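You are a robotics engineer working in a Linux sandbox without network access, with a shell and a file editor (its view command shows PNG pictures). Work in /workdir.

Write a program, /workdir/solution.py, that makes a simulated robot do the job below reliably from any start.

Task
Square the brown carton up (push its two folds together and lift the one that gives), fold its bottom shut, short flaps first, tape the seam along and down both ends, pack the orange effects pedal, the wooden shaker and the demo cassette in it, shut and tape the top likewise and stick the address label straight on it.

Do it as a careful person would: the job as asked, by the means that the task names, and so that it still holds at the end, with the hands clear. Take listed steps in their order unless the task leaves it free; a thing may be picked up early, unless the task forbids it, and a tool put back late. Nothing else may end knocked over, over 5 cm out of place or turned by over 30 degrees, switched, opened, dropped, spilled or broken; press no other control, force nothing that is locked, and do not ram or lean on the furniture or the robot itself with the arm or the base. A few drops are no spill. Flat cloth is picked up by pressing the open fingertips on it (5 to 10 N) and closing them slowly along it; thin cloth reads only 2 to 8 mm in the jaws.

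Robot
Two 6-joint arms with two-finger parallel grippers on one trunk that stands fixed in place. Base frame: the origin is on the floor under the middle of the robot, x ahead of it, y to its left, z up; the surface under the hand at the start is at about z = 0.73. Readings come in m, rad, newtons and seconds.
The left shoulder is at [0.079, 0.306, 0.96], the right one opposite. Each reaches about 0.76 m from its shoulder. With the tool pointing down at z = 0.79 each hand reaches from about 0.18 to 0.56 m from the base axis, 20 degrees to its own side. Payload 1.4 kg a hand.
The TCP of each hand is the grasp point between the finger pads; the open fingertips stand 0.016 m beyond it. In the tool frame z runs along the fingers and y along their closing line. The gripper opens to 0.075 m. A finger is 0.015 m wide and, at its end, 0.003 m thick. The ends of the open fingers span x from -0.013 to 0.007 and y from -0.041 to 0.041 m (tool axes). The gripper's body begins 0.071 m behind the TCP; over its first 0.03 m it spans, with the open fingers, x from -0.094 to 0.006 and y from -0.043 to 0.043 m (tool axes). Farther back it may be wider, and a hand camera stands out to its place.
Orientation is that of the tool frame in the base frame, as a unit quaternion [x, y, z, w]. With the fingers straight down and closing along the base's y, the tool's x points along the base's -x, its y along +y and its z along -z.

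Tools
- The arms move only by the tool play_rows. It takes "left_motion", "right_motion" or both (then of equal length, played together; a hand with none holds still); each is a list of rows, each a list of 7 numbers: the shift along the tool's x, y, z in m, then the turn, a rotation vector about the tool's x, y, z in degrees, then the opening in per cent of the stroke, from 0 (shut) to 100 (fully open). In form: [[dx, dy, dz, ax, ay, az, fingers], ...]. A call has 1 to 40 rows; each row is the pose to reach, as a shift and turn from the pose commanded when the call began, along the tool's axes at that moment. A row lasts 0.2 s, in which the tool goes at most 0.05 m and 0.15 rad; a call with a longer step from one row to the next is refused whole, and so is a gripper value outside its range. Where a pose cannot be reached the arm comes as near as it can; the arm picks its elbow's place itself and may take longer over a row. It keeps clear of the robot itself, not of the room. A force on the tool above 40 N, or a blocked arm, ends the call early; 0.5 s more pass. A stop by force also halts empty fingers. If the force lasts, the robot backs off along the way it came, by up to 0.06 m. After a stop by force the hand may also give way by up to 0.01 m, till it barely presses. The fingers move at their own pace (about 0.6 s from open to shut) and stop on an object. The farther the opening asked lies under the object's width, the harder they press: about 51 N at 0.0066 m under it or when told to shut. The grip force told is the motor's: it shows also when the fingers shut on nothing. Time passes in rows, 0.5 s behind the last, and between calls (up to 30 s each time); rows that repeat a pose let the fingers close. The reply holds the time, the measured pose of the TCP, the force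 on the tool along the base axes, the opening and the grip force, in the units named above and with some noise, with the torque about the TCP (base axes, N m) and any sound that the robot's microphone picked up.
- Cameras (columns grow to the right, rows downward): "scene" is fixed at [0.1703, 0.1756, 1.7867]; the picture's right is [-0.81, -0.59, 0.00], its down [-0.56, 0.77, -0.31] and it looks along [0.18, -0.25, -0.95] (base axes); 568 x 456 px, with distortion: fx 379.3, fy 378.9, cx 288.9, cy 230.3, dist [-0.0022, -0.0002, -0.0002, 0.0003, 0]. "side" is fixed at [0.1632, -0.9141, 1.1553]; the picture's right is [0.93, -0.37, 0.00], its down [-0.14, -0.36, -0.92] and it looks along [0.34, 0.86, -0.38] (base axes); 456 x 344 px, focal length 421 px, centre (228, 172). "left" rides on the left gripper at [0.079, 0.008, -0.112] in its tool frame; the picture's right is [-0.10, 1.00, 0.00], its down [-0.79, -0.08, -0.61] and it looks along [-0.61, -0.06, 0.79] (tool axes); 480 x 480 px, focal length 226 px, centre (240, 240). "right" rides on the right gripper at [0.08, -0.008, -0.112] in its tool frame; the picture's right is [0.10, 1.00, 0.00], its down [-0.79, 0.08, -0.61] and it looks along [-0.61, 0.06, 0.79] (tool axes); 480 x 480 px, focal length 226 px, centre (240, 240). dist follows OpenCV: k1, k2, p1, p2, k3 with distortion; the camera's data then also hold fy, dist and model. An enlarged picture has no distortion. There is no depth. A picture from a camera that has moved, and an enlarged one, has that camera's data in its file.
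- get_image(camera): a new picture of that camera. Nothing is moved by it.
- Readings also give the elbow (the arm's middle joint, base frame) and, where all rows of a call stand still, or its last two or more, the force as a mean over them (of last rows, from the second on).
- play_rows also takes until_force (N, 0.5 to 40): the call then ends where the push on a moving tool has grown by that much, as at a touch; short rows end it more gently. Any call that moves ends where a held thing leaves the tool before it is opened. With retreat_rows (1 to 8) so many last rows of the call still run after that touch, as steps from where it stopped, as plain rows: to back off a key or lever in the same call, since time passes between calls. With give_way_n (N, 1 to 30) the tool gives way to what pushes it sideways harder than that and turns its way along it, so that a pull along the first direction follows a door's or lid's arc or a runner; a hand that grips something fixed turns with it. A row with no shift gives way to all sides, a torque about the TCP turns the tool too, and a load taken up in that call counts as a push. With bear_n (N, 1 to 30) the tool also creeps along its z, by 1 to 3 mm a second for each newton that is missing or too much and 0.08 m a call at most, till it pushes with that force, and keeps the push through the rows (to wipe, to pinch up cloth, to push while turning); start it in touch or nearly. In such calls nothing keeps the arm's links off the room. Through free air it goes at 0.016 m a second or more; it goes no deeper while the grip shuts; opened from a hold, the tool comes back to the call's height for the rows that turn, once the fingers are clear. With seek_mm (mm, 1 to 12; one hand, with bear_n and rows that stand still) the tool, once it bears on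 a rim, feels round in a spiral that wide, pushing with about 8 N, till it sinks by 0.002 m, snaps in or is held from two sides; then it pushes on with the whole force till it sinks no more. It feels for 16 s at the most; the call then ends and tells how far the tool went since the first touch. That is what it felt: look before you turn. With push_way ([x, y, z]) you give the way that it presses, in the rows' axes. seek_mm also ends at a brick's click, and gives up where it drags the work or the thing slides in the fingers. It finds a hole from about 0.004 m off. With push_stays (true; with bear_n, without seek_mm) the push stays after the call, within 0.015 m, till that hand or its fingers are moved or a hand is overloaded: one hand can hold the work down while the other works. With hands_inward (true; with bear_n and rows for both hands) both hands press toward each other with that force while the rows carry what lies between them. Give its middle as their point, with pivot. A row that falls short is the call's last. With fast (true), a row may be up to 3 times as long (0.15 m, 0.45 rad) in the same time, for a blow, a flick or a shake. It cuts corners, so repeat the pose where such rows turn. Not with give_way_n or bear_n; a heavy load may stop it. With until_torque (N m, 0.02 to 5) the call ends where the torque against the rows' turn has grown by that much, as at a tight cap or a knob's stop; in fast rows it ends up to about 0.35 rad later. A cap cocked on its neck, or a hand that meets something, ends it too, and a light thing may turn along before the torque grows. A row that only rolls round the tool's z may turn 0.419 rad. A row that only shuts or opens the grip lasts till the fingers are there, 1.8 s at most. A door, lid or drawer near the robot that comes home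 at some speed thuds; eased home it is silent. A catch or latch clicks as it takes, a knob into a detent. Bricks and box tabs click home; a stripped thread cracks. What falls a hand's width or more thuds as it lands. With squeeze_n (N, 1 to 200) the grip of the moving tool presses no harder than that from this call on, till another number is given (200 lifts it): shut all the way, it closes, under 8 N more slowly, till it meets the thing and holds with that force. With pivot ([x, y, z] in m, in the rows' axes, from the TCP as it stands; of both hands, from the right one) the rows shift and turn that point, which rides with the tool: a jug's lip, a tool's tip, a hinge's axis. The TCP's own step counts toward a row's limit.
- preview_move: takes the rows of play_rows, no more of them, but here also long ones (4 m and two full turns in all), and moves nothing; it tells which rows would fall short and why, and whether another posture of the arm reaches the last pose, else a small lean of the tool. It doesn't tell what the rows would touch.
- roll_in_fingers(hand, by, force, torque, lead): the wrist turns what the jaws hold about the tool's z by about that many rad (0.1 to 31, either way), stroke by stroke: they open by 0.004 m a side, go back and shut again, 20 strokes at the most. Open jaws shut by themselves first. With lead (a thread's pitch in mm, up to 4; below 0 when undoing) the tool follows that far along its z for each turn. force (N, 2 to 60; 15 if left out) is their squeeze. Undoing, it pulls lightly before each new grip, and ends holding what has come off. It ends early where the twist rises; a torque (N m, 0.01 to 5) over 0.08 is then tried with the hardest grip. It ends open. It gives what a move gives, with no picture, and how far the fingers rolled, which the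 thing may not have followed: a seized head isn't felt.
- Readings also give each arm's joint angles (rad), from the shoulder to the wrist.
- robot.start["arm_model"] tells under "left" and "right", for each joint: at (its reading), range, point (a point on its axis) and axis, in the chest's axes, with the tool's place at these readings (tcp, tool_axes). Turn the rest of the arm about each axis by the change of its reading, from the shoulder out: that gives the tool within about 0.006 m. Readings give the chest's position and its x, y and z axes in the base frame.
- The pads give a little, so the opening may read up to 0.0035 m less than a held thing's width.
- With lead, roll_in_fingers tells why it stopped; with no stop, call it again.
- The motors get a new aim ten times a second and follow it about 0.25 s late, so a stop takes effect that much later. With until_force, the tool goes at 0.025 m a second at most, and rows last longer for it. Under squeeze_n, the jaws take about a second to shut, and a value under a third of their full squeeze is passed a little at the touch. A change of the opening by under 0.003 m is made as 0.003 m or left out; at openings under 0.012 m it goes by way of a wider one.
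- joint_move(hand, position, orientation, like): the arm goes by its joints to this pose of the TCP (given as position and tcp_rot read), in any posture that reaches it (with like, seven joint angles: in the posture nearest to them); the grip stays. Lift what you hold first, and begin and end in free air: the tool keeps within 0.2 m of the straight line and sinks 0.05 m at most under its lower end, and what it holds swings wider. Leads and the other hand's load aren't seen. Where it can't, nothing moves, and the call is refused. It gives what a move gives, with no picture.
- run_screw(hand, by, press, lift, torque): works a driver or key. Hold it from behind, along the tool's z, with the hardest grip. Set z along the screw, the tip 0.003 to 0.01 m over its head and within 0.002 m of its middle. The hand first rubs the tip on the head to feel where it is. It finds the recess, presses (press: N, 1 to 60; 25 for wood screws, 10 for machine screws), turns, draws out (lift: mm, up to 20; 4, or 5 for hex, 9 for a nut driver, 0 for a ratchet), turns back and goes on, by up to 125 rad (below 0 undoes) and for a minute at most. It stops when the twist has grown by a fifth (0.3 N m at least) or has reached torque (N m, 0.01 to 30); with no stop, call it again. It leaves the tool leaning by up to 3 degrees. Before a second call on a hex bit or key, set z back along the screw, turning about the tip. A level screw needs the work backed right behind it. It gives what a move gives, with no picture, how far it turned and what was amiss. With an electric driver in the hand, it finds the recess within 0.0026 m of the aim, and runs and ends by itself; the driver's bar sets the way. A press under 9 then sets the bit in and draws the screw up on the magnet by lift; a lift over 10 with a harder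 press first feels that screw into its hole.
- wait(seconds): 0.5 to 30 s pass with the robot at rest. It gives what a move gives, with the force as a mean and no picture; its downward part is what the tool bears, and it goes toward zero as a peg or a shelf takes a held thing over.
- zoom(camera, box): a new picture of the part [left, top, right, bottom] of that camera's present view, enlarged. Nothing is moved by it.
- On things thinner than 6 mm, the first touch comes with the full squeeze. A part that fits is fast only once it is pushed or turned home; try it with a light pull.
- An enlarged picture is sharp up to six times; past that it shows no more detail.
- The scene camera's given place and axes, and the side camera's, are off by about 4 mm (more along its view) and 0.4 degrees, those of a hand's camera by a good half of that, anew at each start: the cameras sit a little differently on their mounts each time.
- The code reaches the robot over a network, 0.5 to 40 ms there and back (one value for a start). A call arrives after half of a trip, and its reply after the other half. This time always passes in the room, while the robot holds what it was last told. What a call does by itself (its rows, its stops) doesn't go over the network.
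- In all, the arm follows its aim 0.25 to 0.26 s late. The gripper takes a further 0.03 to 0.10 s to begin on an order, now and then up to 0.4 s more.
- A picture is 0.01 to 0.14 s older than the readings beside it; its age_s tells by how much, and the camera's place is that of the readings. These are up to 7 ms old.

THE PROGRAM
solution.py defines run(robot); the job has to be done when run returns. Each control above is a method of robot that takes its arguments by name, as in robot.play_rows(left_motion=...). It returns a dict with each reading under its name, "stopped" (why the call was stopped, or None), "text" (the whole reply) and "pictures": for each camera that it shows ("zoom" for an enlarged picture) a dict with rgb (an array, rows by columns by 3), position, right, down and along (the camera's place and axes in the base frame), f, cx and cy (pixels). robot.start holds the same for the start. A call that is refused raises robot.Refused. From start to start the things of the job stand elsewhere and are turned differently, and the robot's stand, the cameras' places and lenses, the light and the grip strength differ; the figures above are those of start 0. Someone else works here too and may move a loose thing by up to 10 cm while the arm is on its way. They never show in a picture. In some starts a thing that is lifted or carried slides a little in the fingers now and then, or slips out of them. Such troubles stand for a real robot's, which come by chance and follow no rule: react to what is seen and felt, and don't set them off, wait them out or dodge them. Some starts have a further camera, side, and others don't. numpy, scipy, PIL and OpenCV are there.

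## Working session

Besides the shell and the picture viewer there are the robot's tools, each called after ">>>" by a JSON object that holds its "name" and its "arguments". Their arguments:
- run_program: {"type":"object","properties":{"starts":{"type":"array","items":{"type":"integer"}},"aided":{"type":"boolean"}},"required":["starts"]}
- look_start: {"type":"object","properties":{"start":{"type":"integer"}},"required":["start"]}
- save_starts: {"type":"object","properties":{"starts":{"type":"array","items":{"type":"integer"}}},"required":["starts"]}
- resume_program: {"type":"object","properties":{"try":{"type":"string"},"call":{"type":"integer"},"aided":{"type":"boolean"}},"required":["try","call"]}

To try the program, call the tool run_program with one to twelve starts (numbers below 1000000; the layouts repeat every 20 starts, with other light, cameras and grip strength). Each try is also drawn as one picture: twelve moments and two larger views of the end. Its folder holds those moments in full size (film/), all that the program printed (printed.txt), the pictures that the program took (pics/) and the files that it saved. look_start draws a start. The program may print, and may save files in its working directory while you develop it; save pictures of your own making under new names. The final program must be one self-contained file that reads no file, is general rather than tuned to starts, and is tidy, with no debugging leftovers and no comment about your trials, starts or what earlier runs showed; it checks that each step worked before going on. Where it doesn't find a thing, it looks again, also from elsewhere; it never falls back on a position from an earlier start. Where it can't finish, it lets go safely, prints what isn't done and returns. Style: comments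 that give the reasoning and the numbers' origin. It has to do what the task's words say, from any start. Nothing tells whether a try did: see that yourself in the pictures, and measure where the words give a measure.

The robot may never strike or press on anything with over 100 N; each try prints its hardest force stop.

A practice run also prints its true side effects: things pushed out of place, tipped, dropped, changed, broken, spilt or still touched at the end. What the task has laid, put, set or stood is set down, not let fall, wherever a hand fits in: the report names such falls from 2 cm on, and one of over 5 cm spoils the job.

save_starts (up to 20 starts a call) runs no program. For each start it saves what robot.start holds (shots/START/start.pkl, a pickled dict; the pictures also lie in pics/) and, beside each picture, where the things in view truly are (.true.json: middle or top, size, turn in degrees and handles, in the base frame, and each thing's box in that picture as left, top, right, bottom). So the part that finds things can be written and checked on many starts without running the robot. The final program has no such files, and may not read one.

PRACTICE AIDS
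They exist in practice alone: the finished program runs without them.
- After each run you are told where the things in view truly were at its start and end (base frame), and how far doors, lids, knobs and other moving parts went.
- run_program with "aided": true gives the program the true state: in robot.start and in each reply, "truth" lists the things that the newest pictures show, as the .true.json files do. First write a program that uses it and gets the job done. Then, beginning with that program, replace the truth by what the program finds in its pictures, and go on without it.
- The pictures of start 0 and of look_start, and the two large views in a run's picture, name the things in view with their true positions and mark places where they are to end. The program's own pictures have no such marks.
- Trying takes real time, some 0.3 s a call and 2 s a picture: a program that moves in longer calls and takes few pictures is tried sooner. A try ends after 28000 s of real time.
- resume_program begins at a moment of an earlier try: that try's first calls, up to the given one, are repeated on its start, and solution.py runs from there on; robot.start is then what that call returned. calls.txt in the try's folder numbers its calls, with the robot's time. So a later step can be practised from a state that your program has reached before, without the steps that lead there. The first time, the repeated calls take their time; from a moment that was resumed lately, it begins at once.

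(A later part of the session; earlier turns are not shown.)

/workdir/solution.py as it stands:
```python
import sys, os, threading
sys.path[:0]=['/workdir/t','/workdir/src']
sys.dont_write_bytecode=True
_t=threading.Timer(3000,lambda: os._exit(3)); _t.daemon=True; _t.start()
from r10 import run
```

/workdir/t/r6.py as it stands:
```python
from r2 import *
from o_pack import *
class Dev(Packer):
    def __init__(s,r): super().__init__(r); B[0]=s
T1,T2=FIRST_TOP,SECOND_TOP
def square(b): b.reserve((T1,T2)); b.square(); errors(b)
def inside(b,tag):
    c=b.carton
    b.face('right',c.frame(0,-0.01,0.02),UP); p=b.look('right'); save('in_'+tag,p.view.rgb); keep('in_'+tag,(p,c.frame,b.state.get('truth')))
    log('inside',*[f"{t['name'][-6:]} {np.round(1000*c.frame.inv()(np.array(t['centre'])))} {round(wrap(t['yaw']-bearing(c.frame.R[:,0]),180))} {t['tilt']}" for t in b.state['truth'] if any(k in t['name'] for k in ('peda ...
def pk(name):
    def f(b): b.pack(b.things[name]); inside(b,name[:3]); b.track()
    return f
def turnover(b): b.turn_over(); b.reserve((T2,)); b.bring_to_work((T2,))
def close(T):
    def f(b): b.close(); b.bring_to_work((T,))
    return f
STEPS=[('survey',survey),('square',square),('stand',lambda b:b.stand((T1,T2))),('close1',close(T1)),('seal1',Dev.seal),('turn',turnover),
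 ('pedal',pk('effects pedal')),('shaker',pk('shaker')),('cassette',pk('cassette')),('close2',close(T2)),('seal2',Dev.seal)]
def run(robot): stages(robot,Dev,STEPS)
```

```bash
cd /workdir; cat go.sh; wc -c src/*; cat src/k_open.py
```

```text
#!/bin/bash
# go.sh module [seconds] : make solution.py a stub that runs t/<module>.run, with a watchdog
cat > /workdir/solution.py <<EOT
import sys, os, threading
sys.path[:0]=['/workdir/t','/workdir/src']
sys.dont_write_bytecode=True
_t=threading.Timer(${2:-1500},lambda: os._exit(3)); _t.daemon=True; _t.start()
from $1 import run
EOT
   368 src/HEAD.txt
  8703 src/a_base.py
  8251 src/b_body.py
 12206 src/c_space.py
  5808 src/d_sight.py
   945 src/e_sizes.py
  9343 src/f_look.py
 16540 src/g_things.py
  8556 src/h_survey.py
 20123 src/j_handle.py
 16703 src/k_open.py
 14806 src/l_fold.py
 14971 src/m_tape.py
  8046 src/n_turn.py
  4923 src/o_pack.py
  5969 src/p_label.py
  3810 src/q_job.py
160071 total
from j_handle import *

OVERFOLD = 137  # the corners give up to 135 degrees, and from there spring back to about 85
# Ways to pinch the upper flap of the lying carton: the camera's side, the tool's lean along the flap, its place on it.
LIFTS = np.array(grid((-1, 1), (-35, -18, 0, 18, 35), (-0.03, 0.0)))
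LIFT_BITE = 0.024
SLIDE_PRESS = 9.0  # N on a carton that is slid; the joints' friction may take 3 of them


def lifting(edge, frame, style, lean, back=0.0):
    """The tool, leaning forward in a frame, with a flap's edge between its pads; `edge` is the pose of that one's middle."""
    camera, sway, along = style
    axes = frame.R @ turn(vec(1, 0, 0), lean) @ turn(vec(0, 1, 0), sway) @ aim(-UP, xyz(camera, 0, 0))
    return tipped(edge.p + edge.R[..., 0] * along[..., None], axes) * Pose((LIFT_BITE - back) * UP)


def pusher(frame, at, style, out=0.0, up=0.0):
    """The left hand at its fold. A style is the lean outward (1 is 45 degrees), the lean forward, and the camera's side."""
    return frame * by_tip(xyz(-0.108 - out, at, up), xyz(style[0], style[1], -1), xyz(0, style[2], 0))


def lifter(frame, at, style, angle, out=0.0, up=0.0):
    """The right hand at its fold, with the carton opened by this angle."""
    slope = style[0] + (0.7 - style[0]) * min(angle / 60, 1)
    return frame * by_tip(xyz(0.105 + out + 0.15 * cos(angle), at, up + 0.15 * sin(angle)), xyz(-slope, style[1], -1), xyz(0, style[2], 0))


class Opener(Handler):
    """Squares the carton up and stands it on end."""

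    def square(self):
        """Open the flat carton to a tube; a harder squeeze is tried if it stays flat."""
        for squeeze in (16, 16, 16, 20, 20, 24, 24):
            self.track("flat", "lying")
            if self.carton.stance != "flat":
                return
            for _ in range(2):
                if self.headroom(self.carton.frame) < 0.008:
                    self.lay_out()
            self.spread(squeeze)
        raise Failed("the carton does not open")

    def tube(self, shears, which):
        """As balls: some of the lying carton's panels, at these angles between its walls."""
        lying = copy.copy(self.carton)
        lying.stance = "lying"
        return np.vstack([panel.balls(0.012) for shear in shears for panel in lying.panels(shear)[which]])

    def headroom(self, frames):
        """The gap between the walls of the flat carton, as they rise, and what hangs over the bench."""
        balls = placed(self.tube((20, 35, 60, 90), slice(None)), frames)
        return np.minimum(clearance(balls, self.trunk) + 0.005, clearance(balls, self.fixed()) + 0.025)  # those are drawn larger

    def lay_out(self):
        """Slide the flat carton into the open, to where the hands have room to square it."""
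        carton = self.carton
        x, y, twist = grid(np.arange(-0.08, 0.13, 0.02), np.arange(-0.14, 0.15, 0.02), np.arange(-24, 25, 12))
        frames = flat_pose(*(place_of(carton.frame) + np.column_stack([x, y, twist])).T)
        flat = placed(carton.blocks[0].balls(0.012), frames)
        room = np.minimum(self.headroom(frames), clearance(flat, self.fixed()) + 0.012)
        liking = np.minimum(room / 0.01, 1) + np.minimum(room / 0.05, 0.6) - 5 * np.hypot(x, y) - np.abs(twist) / 50
        liking += 15 * np.minimum(self.ground.depth(carton.middle(frames)) - 0.12, 0)
        # A first choice by a few styles of each hand; only the best of those places are planned in full.
        rough = [np.max([self.judge([(hand, at_fold(frames, 0.004, (0.7, forward, -1), 0), 0.006, [])])[0] for forward in (-0.1, 0.4, 0.9)], 0)
                 for hand, at_fold in zip(HANDS, (pusher, lifter))]
        which, step = grid(np.argsort(-liking - np.minimum(rough, 0.8).sum(0))[:60], np.arange(4))
        slide, ahead, twist = vec((0, 0, 0), (0.06, 0, 0), (0.09, 0.04, 0), (0.09, 0.04, 12))[step].T
        home = frames[which]
        _, stations, fancy, swept = self.plan_spread(home, home * Pose(xyz(slide, ahead, 0), turn(UP, twist)), 0.004 + 0 * slide)
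        k = self.arrange(stations, fancy + liking[which], np.concatenate([swept, flat[which]], 1))
        self.slide(home[k:k + 1], vec(0))

    def slide(self, goals, liking):
        """Press on the top of the flat or shut carton with the open right hand, and slide it to one of these frames."""
        carton, box = self.carton, self.carton.blocks[0]
        goal, azimuth, lean = grid(np.arange(len(goals.p)), np.arange(0, 360, 30), np.arange(-30, 31, 15))
        tools = tipped(box.frame(0, 0, box.half[2]), aim(heading(azimuth) * sin(lean)[:, None] - np.outer(cos(lean), UP), heading(azimuth)))
        start, end = carton.frame * tools, goals[goal] * tools
        steps = [Pose.stack([carton.frame.toward(frame, share) for frame in goals]) for share in (0, 0.25, 0.5, 0.75, 1)]
        swept = np.concatenate([placed(box.balls(0.012), step) for step in steps[2::2]], 1)
        k = self.arrange([("right", pose.moved(rise * UP), 0.06, []) for pose in (start, end) for rise in (0, 0.04)],
                         liking[goal] - np.abs(np.abs(lean) - 15) / 100, swept, goal)
        log("drag", place_of(carton.frame), place_of(goals[goal[k]]), azimuth[k], lean[k])  #D
        self.make_way("right", Pose.stack([start[k], end[k]]))
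        self.reach("right", start[k].moved(0.04 * UP), 0.06)
        sink = 0.0
        for _ in range(4):
            self.move({"right": [start[k]] * (not sink) + [self.pressing("right", start[k].moved(-sink * UP), -SLIDE_PRESS * UP)]}, speed=0.05, hold=2)
            if self.force("right")[2] > SLIDE_PRESS - 2:
                break
            sink = max(start[k].p[2] - self.pose("right").p[2], sink) + 0.002
        # The pads hold with more than their load, the bench with 0.3 of it.
        way = end[k].p - start[k].p
        push = 0.3 * SLIDE_PRESS * way / max(np.linalg.norm(way), 0.02) - SLIDE_PRESS * UP
        self.move({"right": [self.pressing("right", (step[goal[k]] * tools[k]).moved(-sink * UP), push) for step in steps]},
                  speed=0.05, spin=15, hold=2)
        peek(self, f"slid {sink:.4f} {np.round(1000 * (self.pose('right').p - end[k].p))} {self.force('right')}")  #D
        self.lift_off("right")
        carton.frame = goals[goal[k]]
        self.track()

    def lift_off(self, hand, aside=0.0):
        now = self.pose(hand)
        self.move({hand: [now, now.moved(0.04 * (UP + aside))]}, speed=0.07)

    def plan_spread(self, home, away, at):
        """For plans that open the carton at `home`, swing it over at `away` and push at these places along its folds:
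        each hand's styles, the stations, the liking, and the balls that the tube goes through."""
        def stations(hand, k, style):
            if hand == "left":
                poses = [pusher(home[k], at[k], style, 0.005, up) for up in (0.003, 0.04)] + [pusher(away[k], at[k], style, 0, 0.01)]
            else:
                poses = [lifter(home[k], at[k], style, 0, 0.015, 0.004)] + [lifter(away[k], at[k], style, a) for a in (90, OVERFOLD)]
            return [(hand, pose, 0.006, []) for pose in poses]

        styles = np.array(grid((1.0, 0.7, 0.4), (-0.5, -0.1, 0.3, 0.6, 0.9, 1.3), (-1, 1)))
        fancy = -(1 - styles[0]) - 0.3 * np.abs(styles[1] - 0.45) - 0.15 * (styles[2] > 0)
        flat_enough = {"left": 0, "right": -9 * (styles[0] < 0.7)}  # the right fingers have to get under their fold
        chosen = {h: self.styles_for(lambda k, i: stations(h, k, styles[:, i]), len(at), fancy + flat_enough[h]) for h in HANDS}
        mouth = away * Pose((0.01, -RIM - FLAP, 2 * SHORT))
        liftable = np.max([self.rate([("right", lifting(mouth, away, style, 45, back), 0.04, []) for back in (0, 0.04)], self.fixed())
                           for style in LIFTS.T], 0)
        liking = (fancy[chosen["left"]] + fancy[chosen["right"]] - 5 * np.abs(at - 0.004) - 1.5 * np.linalg.norm(away.p - home.p, axis=1)
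                  + 1.5 * np.minimum(liftable, 0.6) + 15 * np.minimum(self.ground.depth(away.p) - 0.09, 0))
        tube = np.vstack([self.tube((100, OVERFOLD), slice(0, None, 4)), self.tube([80], slice(1, None, 4))])
        return ({h: styles[:, chosen[h]] for h in HANDS}, [station for h in HANDS for station in stations(h, slice(None), styles[:, chosen[h]])],
                liking, placed(tube, away))

    def spread(self, squeeze):
        """Push the two folds together, lift the right one and swing it over, unless the carton stays flat."""
        carton = self.carton
        # A plan: where along the folds (on the walls: a fingertip would wedge in the slots between the flaps), and how far
        # the tube is slid and turned before it is swung over, so that its left wall has room and its mouth can be reached.
        at, slide, ahead, twist = grid((-0.022, 0.004, 0.03), (0.0, 0.03, 0.06, 0.09), (-0.04, 0.0, 0.04, 0.08), (-12, 0, 12, 24))
        home, away, u = carton.frame, carton.frame * Pose(xyz(slide, ahead, 0), turn(UP, twist)), carton.frame.R[:, 0]
        styles, stations, liking, swept = self.plan_spread(Pose.stack([home] * len(at)), away, at)
        k = self.arrange(stations, liking - np.abs(twist) / 80, swept)
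        log("spread", at[k], styles["left"][:, k], styles["right"][:, k], slide[k], ahead[k], twist[k])  #D
        away = away[k]

        def left(frame, *offsets):
            return pusher(frame, at[k], styles["left"][:, k], *offsets)

        def right(frame, *offsets):
            return lifter(frame, at[k], styles["right"][:, k], *offsets)

        def touch_down(hand, pose, outward):
            """Land beside a fold, and close to it: a leaning fingertip that is slid along the bench digs in."""
            for _ in range(3):
                self.settle(hand, pose.moved(0.014 * UP))
                height = self.land(hand, pose)
                if height < 0.004:
                    break
                pose = pose.moved(0.006 * outward)
            log("landed", hand, round(height, 4), np.round(home.inv()(self.tip(hand)), 3))  #D
            return height

        # The right fingers stand 6 mm apart: the lower is a skid, the upper seats in the groove between the layers.
        self.reach("left", left(home, 0.003, 0.04), 0.0)
        self.reach("right", right(home, 0, 0.01, 0.04), 0.006)
        if not self.confirm("right", carton):
            return
        low = 0.003 + touch_down("left", left(home, 0.003, 0.003), -u)
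        skid = 0.004 + touch_down("right", right(home, 0, 0.01, 0.004), u)

        def push(force, angle, pose, down=0.0, frame=home, rise=0.0):
            way = frame.R @ (cos(0.42 * angle), 0, sin(0.42 * angle))  # from the one fingertip to the other
            hold_down = 0.0 if rise else 0.5 + 0.2 * force
            self.move({"left": self.pressing("left", left(frame, 0, low + rise), frame.R @ (force, 0, -hold_down)),
                       "right": self.pressing("right", pose.moved(rise * UP), -force * way - down * UP)},
                      speed=0.04, spin=15, hold=2)
            log(now(self), "push", force, angle, np.round(home.inv()(self.tip("left")), 3), np.round(home.inv()(self.tip("right")), 3))  #D
            return np.linalg.norm(self.tip("left") - self.tip("right"))

        push(4, 0, right(home, 0, 0.003, skid), 0.5)
        flat = push(10, 0, right(home, 0, 0.003, skid), 1)
        push(squeeze - 3, 0, right(home, 0, 0.003, skid + 0.008), -0.5)
        for angle, share in ((8, 1), (15, 1), (25, 0.8), (40, 0.6)):
            apart = push(share * squeeze, angle, right(home, angle, 0, skid - 0.003))
        peek(self, "40") #D
        # Open to 40 degrees, the folds are 21 mm nearer and the right one is 0.1 m up.
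        # Else the carton has only been tilted or is caught, or a finger has slid over its fold.
        if not 0.01 < flat - apart < 0.035 or self.tip("left")[2] > BENCH + 0.015 or self.tip("right")[2] < BENCH + 0.08:
            push(5, 20, right(home, 20, 0, skid))
            push(0, 0, right(home, 0, 0.003, skid + 0.005))
            self.glide({"left": left(home, 0.03, 0.05), "right": right(home, 0, 0.03, 0.05)})
            return
        for angle, force in ((60, 6), (80, 4.5), (92, 4)):
            push(force, angle, right(home, angle, 0, skid - 0.003))
        if slide[k] or ahead[k] or twist[k]:
            for frame in (home, away):
                push(4, 92, right(frame, 92), 0, frame, 0.006)
        push(2.5, 102, right(away, 102), 5, away)
        peek(self, "104") #D

        def swing(angle, down, sideways=0.0):
            self.move({"right": self.pressing("right", right(away, angle, 0.002, 0.003), away.R @ (-sideways, 0, -down))}, speed=0.04, hold=2)
            log(now(self), "push", down, angle, np.round(away.inv()(self.tip("right")), 3), np.round(self.force("right") @ home.R, 1))  #D

        # Past the upright and pressed down at its top edge, the tube stays put without the left hand.
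        swing(106, 7, 1.5)
        carton.frame = away
        carton.reshape(stance="lying", shear=OVERFOLD)
        self.glide({"left": [left(away, 0.017, 0.02), left(away, 0.06, 0.1)]})
        self.park("left", self.obstacles(carton), carton.solid()[0].corners())
        for angle, down in ((115, 7), (127, 5), (OVERFOLD, 5)):
            swing(angle, down, 0.3)
        peek(self, "over") #D
        for angle, down in ((120, 1), (105, 0), (88, 0)):
            swing(angle, down)
        self.move({"right": self.cmd["right"].moved(away.R @ (0.05, 0, 0.05))}, speed=0.05)
        carton.reshape(shear=85)

    def stand_up(self, goals, liking):
        """Pinch the upper flap of the lying carton and lift, so that it swings up; set it down at one of `goals`."""
        carton = self.carton
        length, height = carton.depth() + RIM + FLAP, 2 * SHORT * sin(carton.shear) + CARD
        # The carton swings about the far edge of its lower wall, which slides on the bench from `start` to `end`.
        start = carton.frame * Pose((0, carton.depth(), 0))
        edge = Pose((2 * SHORT * cos(carton.shear), -length, height - CARD / 2))  # of the upper flap, from there
        shell = np.vstack([block.balls(0.015) for block in carton.blocks]) - (0, carton.depth(), 0, 0)
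        # A plan: the goal, the pinch, and how far short of upright the carton is let go (from 31 short it rocks onto its end).
        goal, style, short = grid(np.arange(len(goals.p)), np.arange(LIFTS.shape[1]), (0, 7, 14))
        end, style = (goals * Pose((-SHORT * cos(carton.shear), -height / 2, 0)))[goal], LIFTS[:, style]

        def sliding(share):
            return flat_pose(*(start.p + share * (end.p - start.p))[:, :2].T,
                             place_of(start)[2] + share * wrap(bearing(end.R[..., 0]) - place_of(start)[2]))

        def tilted(tilt, share):
            return sliding(share) * Pose(R=turn(vec(1, 0, 0), -tilt))

        def pinch(tilt, share, lean, rise=0.0, back=0.0):
            return lifting(tilted(tilt, share) * edge, sliding(share), style, lean, back).moved(rise * UP)

        # From half way up the far edge would stick, so it is lifted off the bench. The hanging carton bends its flap by 7 degrees.
        stages = [(10, 0.08, 45), (20, 0.2, 45), (32, 0.35, 45), (45, 0.54, 45, 0.003),
                  (54, 0.7, 30, 0.012), (67, 0.88, 16, 0.012), (83 - short, 1, short, 0.012)]
        poses = [pinch(0, 0, 45, back=0.04), pinch(0, 0, 45)] + [pinch(*stage) for stage in stages]
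        poses += [pinch(83 - short, 1, short, -0.002), pinch(90, 1, short), pinch(90, 1, short, back=0.04)]
        one_each = np.unique(goal, return_index=True)[1]
        swept = np.concatenate([placed(shell, tilted(*stage[:2])[one_each]) for stage in stages[1::2] + [(90, 1)]], 1)
        k = self.arrange([("right", pose, 0.04, []) for pose in poses[:2] + poses[4:9:2] + poses[-1:]],
                         liking[goal] - (style[1] / 50) ** 2 - 5 * np.abs(style[2]) - short / 70, swept, goal)
        log("stand", place_of(goals[goal[k]]), style[:, k], short[k])  #D
        poses = [pose[k] for pose in poses]
        # Coming at a slant, the upper finger takes the flap's face while the lower one passes under its edge.
        raised = LIFT_BITE / 2 * start.R @ (0, cos(45), sin(45))
        self.reach("right", poses[0].moved(raised), LIFT_BITE + 0.016)
        self.settle("right", poses[1].moved(raised))
        self.move({"right": [0.0]}, hold=6, squeeze_n=10)
        self.move({"right": poses[2:6]}, speed=0.08, spin=25)
        self.move({"right": poses[6:-2]}, speed=0.08, spin=25, squeeze_n=200, hold=1)
        self.move({"right": [0.03] * 3 + poses[-2:]}, speed=0.06)
        carton.frame = goals[goal[k]]
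        carton.reshape(stance="standing")
        self.track("lying")
```

```bash
cd /workdir; cat src/q_job.py; cat t/r7.py; cat t/r10.py; cat runs/103_start16/marks.txt; cat tr.sh
```

```text
from p_label import *


class Worker(Labeller):
    """The whole job."""

    def steps(self):
        """Each step goes on from whatever it finds, so it can be tried again."""
        return [("find the things", self.survey),
                ("square the carton up", lambda: (self.reserve((FIRST_TOP, SECOND_TOP)), self.square())),
                ("stand it up", lambda: self.stand((FIRST_TOP, SECOND_TOP))),
                ("fold its bottom shut", self.shut),
                ("tape the bottom", self.seal),
                ("turn it over", self.turn_over),
                *[(f"pack the {name}", lambda name=name: self.pack(self.things[name])) for name in STOWAGE],
                ("fold its top shut", self.shut),
                ("tape the top", self.seal),
                ("stick the label on", self.label),
                ("put the tape gun back", self.tidy)]

    def shut(self):
        if self.carton.sealed and not self.carton.folded:
            self.bring_to_work((SECOND_TOP,))
        self.close()
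        self.bring_to_work((self.carton.top(),))

    def tidy(self):
        """Lay the tape gun where it was found, or as near to that as the carton lets it."""
        gun = self.things["tape gun"]
        self.find(gun)
        far, angle = gun.frame.gap(gun.home)
        if far > 0.025 or angle > 15 * DEG:
            shifts = flat_pose(*grid((-0.02, 0, 0.02), (-0.02, 0, 0.02), (-15, 0, 15)))
            frames = gun.home * Pose(shifts.p - BENCH * UP, shifts.R)
            frames = frames[self.has_room(gun, frames)]
            self.shift(gun, frames, -10 * np.linalg.norm(frames.p - gun.home.p, axis=1) - np.abs(bearing((gun.home.inv() * frames).R[..., 0])) / 50)
        for hand in HANDS:
            self.park(hand, self.obstacles(), np.vstack(self.carton.shape()))

    def withdraw(self):
        """Set down what the hands hold, and take them clear."""
        for hand in HANDS:
            if hand not in self.held:
                now = self.pose(hand)
                self.move({hand: [now] + [self.width(hand) + 0.01] * 3 + [now * Pose(-0.04 * UP)]}, speed=0.06, squeeze_n=200)
                self.load[hand] = np.zeros((0, 4))
                self.park(hand, self.obstacles(), WORK_AREA)
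        for hand, (thing, _) in list(self.held.items()):
            if self.width(hand) < 0.01:
                self.lost(hand)
            else:
                self.put(hand, self.last_seen)

    def attempt(self, step):
        """Try a step up to four times; returns what went wrong the last time, or None."""
        carton, failure, self.least_ease = self.carton, None, 0.0
        for _ in range(4):
            try:
                if failure:
                    self.withdraw()
                    if carton.frame is not None:
                        self.track("flat", "lying", "standing")
                if isinstance(failure, Cramped):
                    self.least_ease -= 0.1
                    if carton.stance == "standing":
                        self.drag(*self.work_places((carton.top(),)))
                    elif carton.stance == "flat":
                        self.lay_out()
                step()
                return None
            except Exception as trouble:  # whatever it is, the hands must not be left in the work
                log("TROUBLE", traceback.format_exc()[-700:])  #D
                failure = trouble
        return failure


def run(robot):
    worker = Worker(robot)
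    steps = worker.steps()
    for k, (_, step) in enumerate(steps):
        failure = worker.attempt(step)
        if failure:
            worker.attempt(worker.withdraw)
            print(f"Stopped, because {failure}. Not done: " + "; ".join(name for name, _ in steps[k:]) + ".")
            return
    print("The carton is packed, taped and labelled.")
from r6 import *
import q_job
from q_job import *
q_job.traceback=traceback
class Dev(Worker):
    def __init__(s,r): super().__init__(r); B[0]=s
TAGS='survey square stand close1 seal1 turn pedal shaker cassette close2 seal2 label tidy'.split()
def stage(k):
    def f(b):
        bad=b.attempt(b.steps()[k][1])
        if k==0: errors(b)
        if k==8: inside(b,'all')
        if bad: raise bad
    return f
STEPS=[(t,stage(k)) for k,t in enumerate(TAGS)]
def run(robot): stages(robot,Dev,STEPS)
from r7 import *
def run(robot): stages(robot,Dev,STEPS[:3])
#!/bin/bash
# tr.sh [run]: marks and each distinct trouble (with the functions it came from)
n=${1:-$(ls -d /workdir/runs/*/ | sort | tail -1 | xargs basename | cut -c1-3)}
for d in /workdir/runs/${n}_*; do echo "== $(basename $d): $(awk '{printf "%s:%s ",$1,$2}' $d/marks.txt 2>/dev/null)"
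awk '/^\[[0-9]+ t=/{c=$1} /^TROUBLE/{f=""} /^  File/{f=f" "$NF} /^[A-Za-z_.]*(Failed|Slipped|Error|Refused|Exception)/{n=split(f,a," "); print "  ",c,a[n-2],a[n-1],a[n],substr($0,1,110); f=""}' $d/log.txt | awk '{k=$0; sub(/^ *\[[0-9]+/,"",k); if(!(k in s)){s[k]=1; print}}' | head -${2:-4}; donecat: runs/103_start16/marks.txt: No such file or directory
```

```bash
cd /workdir; ls runs/103_start16 | head -30; grep -v '^\[' runs/103_start16/log.txt | cut -c1-160 | head -120
```

```text
calls.txt
film
film.png
log.txt
peeks.txt
pics
pk120.png
pk128.png
pk135.png
pk159.png
pk169.png
pk176.png
pk199.png
pk210.png
pk217.png
pk240.png
pk251.png
pk258.png
pk274.png
pk281.png
pk302.png
pk313.png
pk320.png
pk342.png
pk375.png
pk391.png
printed.txt
solution.py
trk073.pkl
trk073.png
resume /workdir/ck/98.00_1.8048_0.5016.pkl 98.00_1.8048_0.5015
places [  0.38  -0.24 -66.  ] [-0.19 -3.57]
arrange 59 0.52 0.02 [0.61, 0.62, 1.0, 0.54, 0.7, 1.0]
arrange 59 0.52 -8.98 [0.61, 0.62, 1.0, 0.54, 0.7, 1.0]
arrange 59 0.52 -17.98 [0.61, 0.62, 1.0, 0.54, 0.7, 1.0]
arrange 59 0.52 -26.98 [0.61, 0.62, 1.0, 0.54, 0.7, 1.0]
TROUBLE e "/workdir/src/q_job.py", line 69, in attempt
    step()
    ~~~~^^
  File "/workdir/src/q_job.py", line 10, in <lambda>
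    ("square the carton up", lambda: (self.reserve((FIRST_TOP, SECOND_TOP)), self.square())),
                                                                             ~~~~~~~~~~~^^
  File "/workdir/src/k_open.py", line 39, in square
    self.lay_out()
    ~~~~~~~~~~~~^^
  File "/workdir/src/k_open.py", line 70, in lay_out
    k = self.arrange(stations, fancy + liking[which], np.concatenate([swept, flat[which]], 1))
  File "/workdir/src/j_handle.py", line 189, in arrange
    raise Cramped("there is no room for the hands")
a_base.Cramped: there is no room for the hands

arrange 43 0.48 -0.01 [0.48, 0.6, 1.0, 0.85, 0.93, 1.0]
shift tape gun right 2.13 [ 0.3697 -0.5767  8.6033] [ 0.44 -0.68  0.  ]
confirm tape gun 0.85 [ 6.2 -5.2  0.8]
shift cassette right 3.52 [ 0.5098 -0.1925 83.2096] [ 0.28  0.04 60.  ]
confirm cassette 0.75 [ 3.9  1.4 -2.4]
arrange 28 1.0 1.6 [1.0, 1.0, 1.0, 1.0]
drag [  0.2917  -0.2727 -58.2919] [  0.3117  -0.2727 -82.2919] 150 15
places [  0.38  -0.24 -66.  ] [ 0.61 -2.79]
arrange 150 0.3 1.04 [0.3, 0.33, 0.77, 1.0, 1.0, 1.0]
arrange 28 1.0 1.6 [1.0, 1.0, 1.0, 1.0]
drag [  0.2882  -0.2635 -59.3943] [  0.3282  -0.2635 -83.3943] 150 15
arrange 119 0.49 1.19 [0.49, 0.51, 0.71, 1.0, 1.0, 1.0]
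arrange 28 1.0 1.6 [1.0, 1.0, 1.0, 1.0]
drag [  0.2983  -0.2641 -64.1776] [  0.3183  -0.2641 -88.1776] 150 15
arrange 121 0.16 0.63 [0.16, 0.92, 0.71, 0.92, 0.87, 1.0]
spread 0.004 [ 0.7 -0.5 -1. ] [ 0.7  0.9 -1. ] 0.09 0.04 0
confirm carton 0.51 [ 0.   1.4 -0.1]
landed left -0.0034 [-0.108  0.004 -0.   ]
landed right -0.0001 [0.266 0.003 0.004]
arrange 111 0.5 1.2 [0.5, 0.53, 0.71, 1.0, 1.0, 1.0]
arrange 28 1.0 1.6 [1.0, 1.0, 1.0, 1.0]
drag [  0.2981  -0.264  -64.3761] [  0.3181  -0.264  -88.3761] 150 15
arrange 99 0.51 1.21 [0.51, 0.54, 0.72, 1.0, 1.0, 1.0]
arrange 28 1.0 1.6 [1.0, 1.0, 1.0, 1.0]
drag [  0.2981  -0.2643 -64.463 ] [  0.3181  -0.2643 -88.463 ] 150 15
arrange 121 0.18 0.72 [0.18, 0.94, 0.7, 0.96, 0.89, 1.0]
spread 0.004 [ 0.7 -0.5 -1. ] [ 0.7  0.9 -1. ] 0.09 0.04 0
confirm carton 0.52 [ 1.2 -0.4  0.1]
landed left -0.0034 [-0.107  0.004 -0.   ]
landed right 0.0006 [0.264 0.002 0.005]
arrange 19 0.49 1.19 [0.49, 0.58, 0.76, 1.0, 1.0, 1.0]
arrange 28 1.0 1.6 [1.0, 1.0, 1.0, 1.0]
drag [  0.2984  -0.2629 -65.1742] [  0.3184  -0.2629 -89.1742] 150 15
arrange 19 0.5 1.2 [0.5, 0.58, 0.74, 1.0, 1.0, 1.0]
arrange 28 1.0 1.6 [1.0, 1.0, 1.0, 1.0]
drag [  0.2979  -0.2626 -65.231 ] [  0.3179  -0.2626 -89.231 ] 150 15
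arrange 121 0.24 0.95 [0.24, 0.98, 0.68, 1.0, 0.94, 1.0]
spread 0.004 [ 0.7 -0.5 -1. ] [ 0.7  0.9 -1. ] 0.09 0.04 0
confirm carton 0.52 [0.2 0.2 0.6]
landed left -0.003 [-0.109  0.003 -0.   ]
landed right 0.0009 [0.265 0.003 0.005]
arrange 27 0.42 1.13 [0.42, 0.51, 0.78, 1.0, 1.0, 1.0]
arrange 28 1.0 1.6 [1.0, 1.0, 1.0, 1.0]
drag [  0.2982  -0.2616 -65.9536] [  0.3182  -0.2616 -89.9536] 150 15
arrange 23 0.44 1.15 [0.44, 0.53, 0.77, 1.0, 1.0, 1.0]
arrange 28 1.0 1.6 [1.0, 1.0, 1.0, 1.0]
drag [  0.2981  -0.2623 -65.7924] [  0.3181  -0.2623 -89.7924] 150 15
arrange 121 0.28 1.02 [0.28, 1.0, 0.65, 1.0, 0.99, 1.0]
spread 0.004 [ 0.7 -0.5 -1. ] [ 0.7  0.9 -1. ] 0.09 0.04 0
confirm carton 0.49 [-0.4  0.6  0.1]
arrange 27 0.44 1.15 [0.44, 0.54, 0.76, 1.0, 1.0, 1.0]
arrange 28 1.0 1.6 [1.0, 1.0, 1.0, 1.0]
drag [  0.2978  -0.2619 -65.8259] [  0.3178  -0.2619 -89.8259] 150 15
arrange 23 0.45 1.16 [0.45, 0.54, 0.75, 1.0, 1.0, 1.0]
arrange 28 1.0 1.6 [1.0, 1.0, 1.0, 1.0]
drag [  0.2975  -0.2612 -65.8287] [  0.3175  -0.2612 -89.8287] 150 15
arrange 121 0.25 0.99 [0.25, 0.99, 0.66, 1.0, 0.99, 1.0]
spread 0.004 [ 0.7 -0.5 -1. ] [ 0.7  0.9 -1. ] 0.09 0.04 0
landed left -0.0031 [-0.108  0.003 -0.   ]
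landed right 0.0006 [0.266 0.003 0.005]
arrange 43 0.4 1.12 [0.4, 0.65, 0.79, 1.0, 1.0, 1.0]
arrange 28 1.0 1.6 [1.0, 1.0, 1.0, 1.0]
drag [  0.2978  -0.2603 -66.3598] [  0.3178  -0.2803 -90.3598] 150 15
arrange 10 0.34 1.07 [0.44, 0.53, 0.96, 0.98, 1.0, 1.0]
arrange 3 1.0 1.6 [1.0, 1.0, 1.0, 1.0]
drag [  0.2985  -0.2704 -71.8868] [  0.3385  -0.2704 -83.8868] 0 15
arrange 57 0.53 1.22 [0.53, 0.64, 1.0, 0.8, 1.0, 1.0]
spread -0.022 [ 1.  -0.1 -1. ] [ 1.   0.9 -1. ] 0.09 0.04 0
confirm carton 0.92 [1.2 1.  0.4]
landed left -0.0047 [-0.107 -0.02  -0.002]
landed right 0.0007 [ 0.265 -0.023  0.005]
arrange 57 0.5 1.2 [0.5, 0.62, 1.0, 0.72, 1.0, 1.0]
spread -0.022 [ 1.  -0.1 -1. ] [ 1.   0.9 -1. ] 0.09 0.04 0
confirm carton 0.44 [-3.6 15.6 -7.9]
TROUBLE Traceback (most recent call last):
  File "/workdir/src/q_job.py", line 69, in attempt
    step()
    ~~~~^^
  File "/workdir/src/q_job.py", line 10, in <lambda>
    ("square the carton up", lambda: (self.reserve((FIRST_TOP, SECOND_TOP)), self.square())),
                                                                             ~~~~~~~~~~~^^
  File "/workdir/src/k_open.py", line 41, in square
    raise Failed("the carton does not open")
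a_base.Failed: the carton does not open

places [  0.38  -0.24 -66.  ] [ 0.61 -2.79]
arrange 57 0.51 1.21 [0.51, 0.63, 1.0, 0.73, 1.0, 1.0]
spread -0.022 [ 1.  -0.1 -1. ] [ 1.   0.9 -1. ] 0.09 0.04 0
landed left -0.0046 [-0.107 -0.021 -0.002]
landed right 0.0004 [ 0.266 -0.022  0.004]
TROUBLE Traceback (most recent call last):
  File "/workdir/src/q_job.py", line 69, in attempt
    step()
    ~~~~^^
  File "/workdir/src/q_job.py", line 10, in <lambda>
    ("square the carton up", lambda: (self.reserve((FIRST_TOP, SECOND_TOP)), self.square())),
                                                                             ~~~~~~~~~~~^^
  File "/workdir/src/k_open.py", line 34, in square
    self.track("flat", "lying")
```

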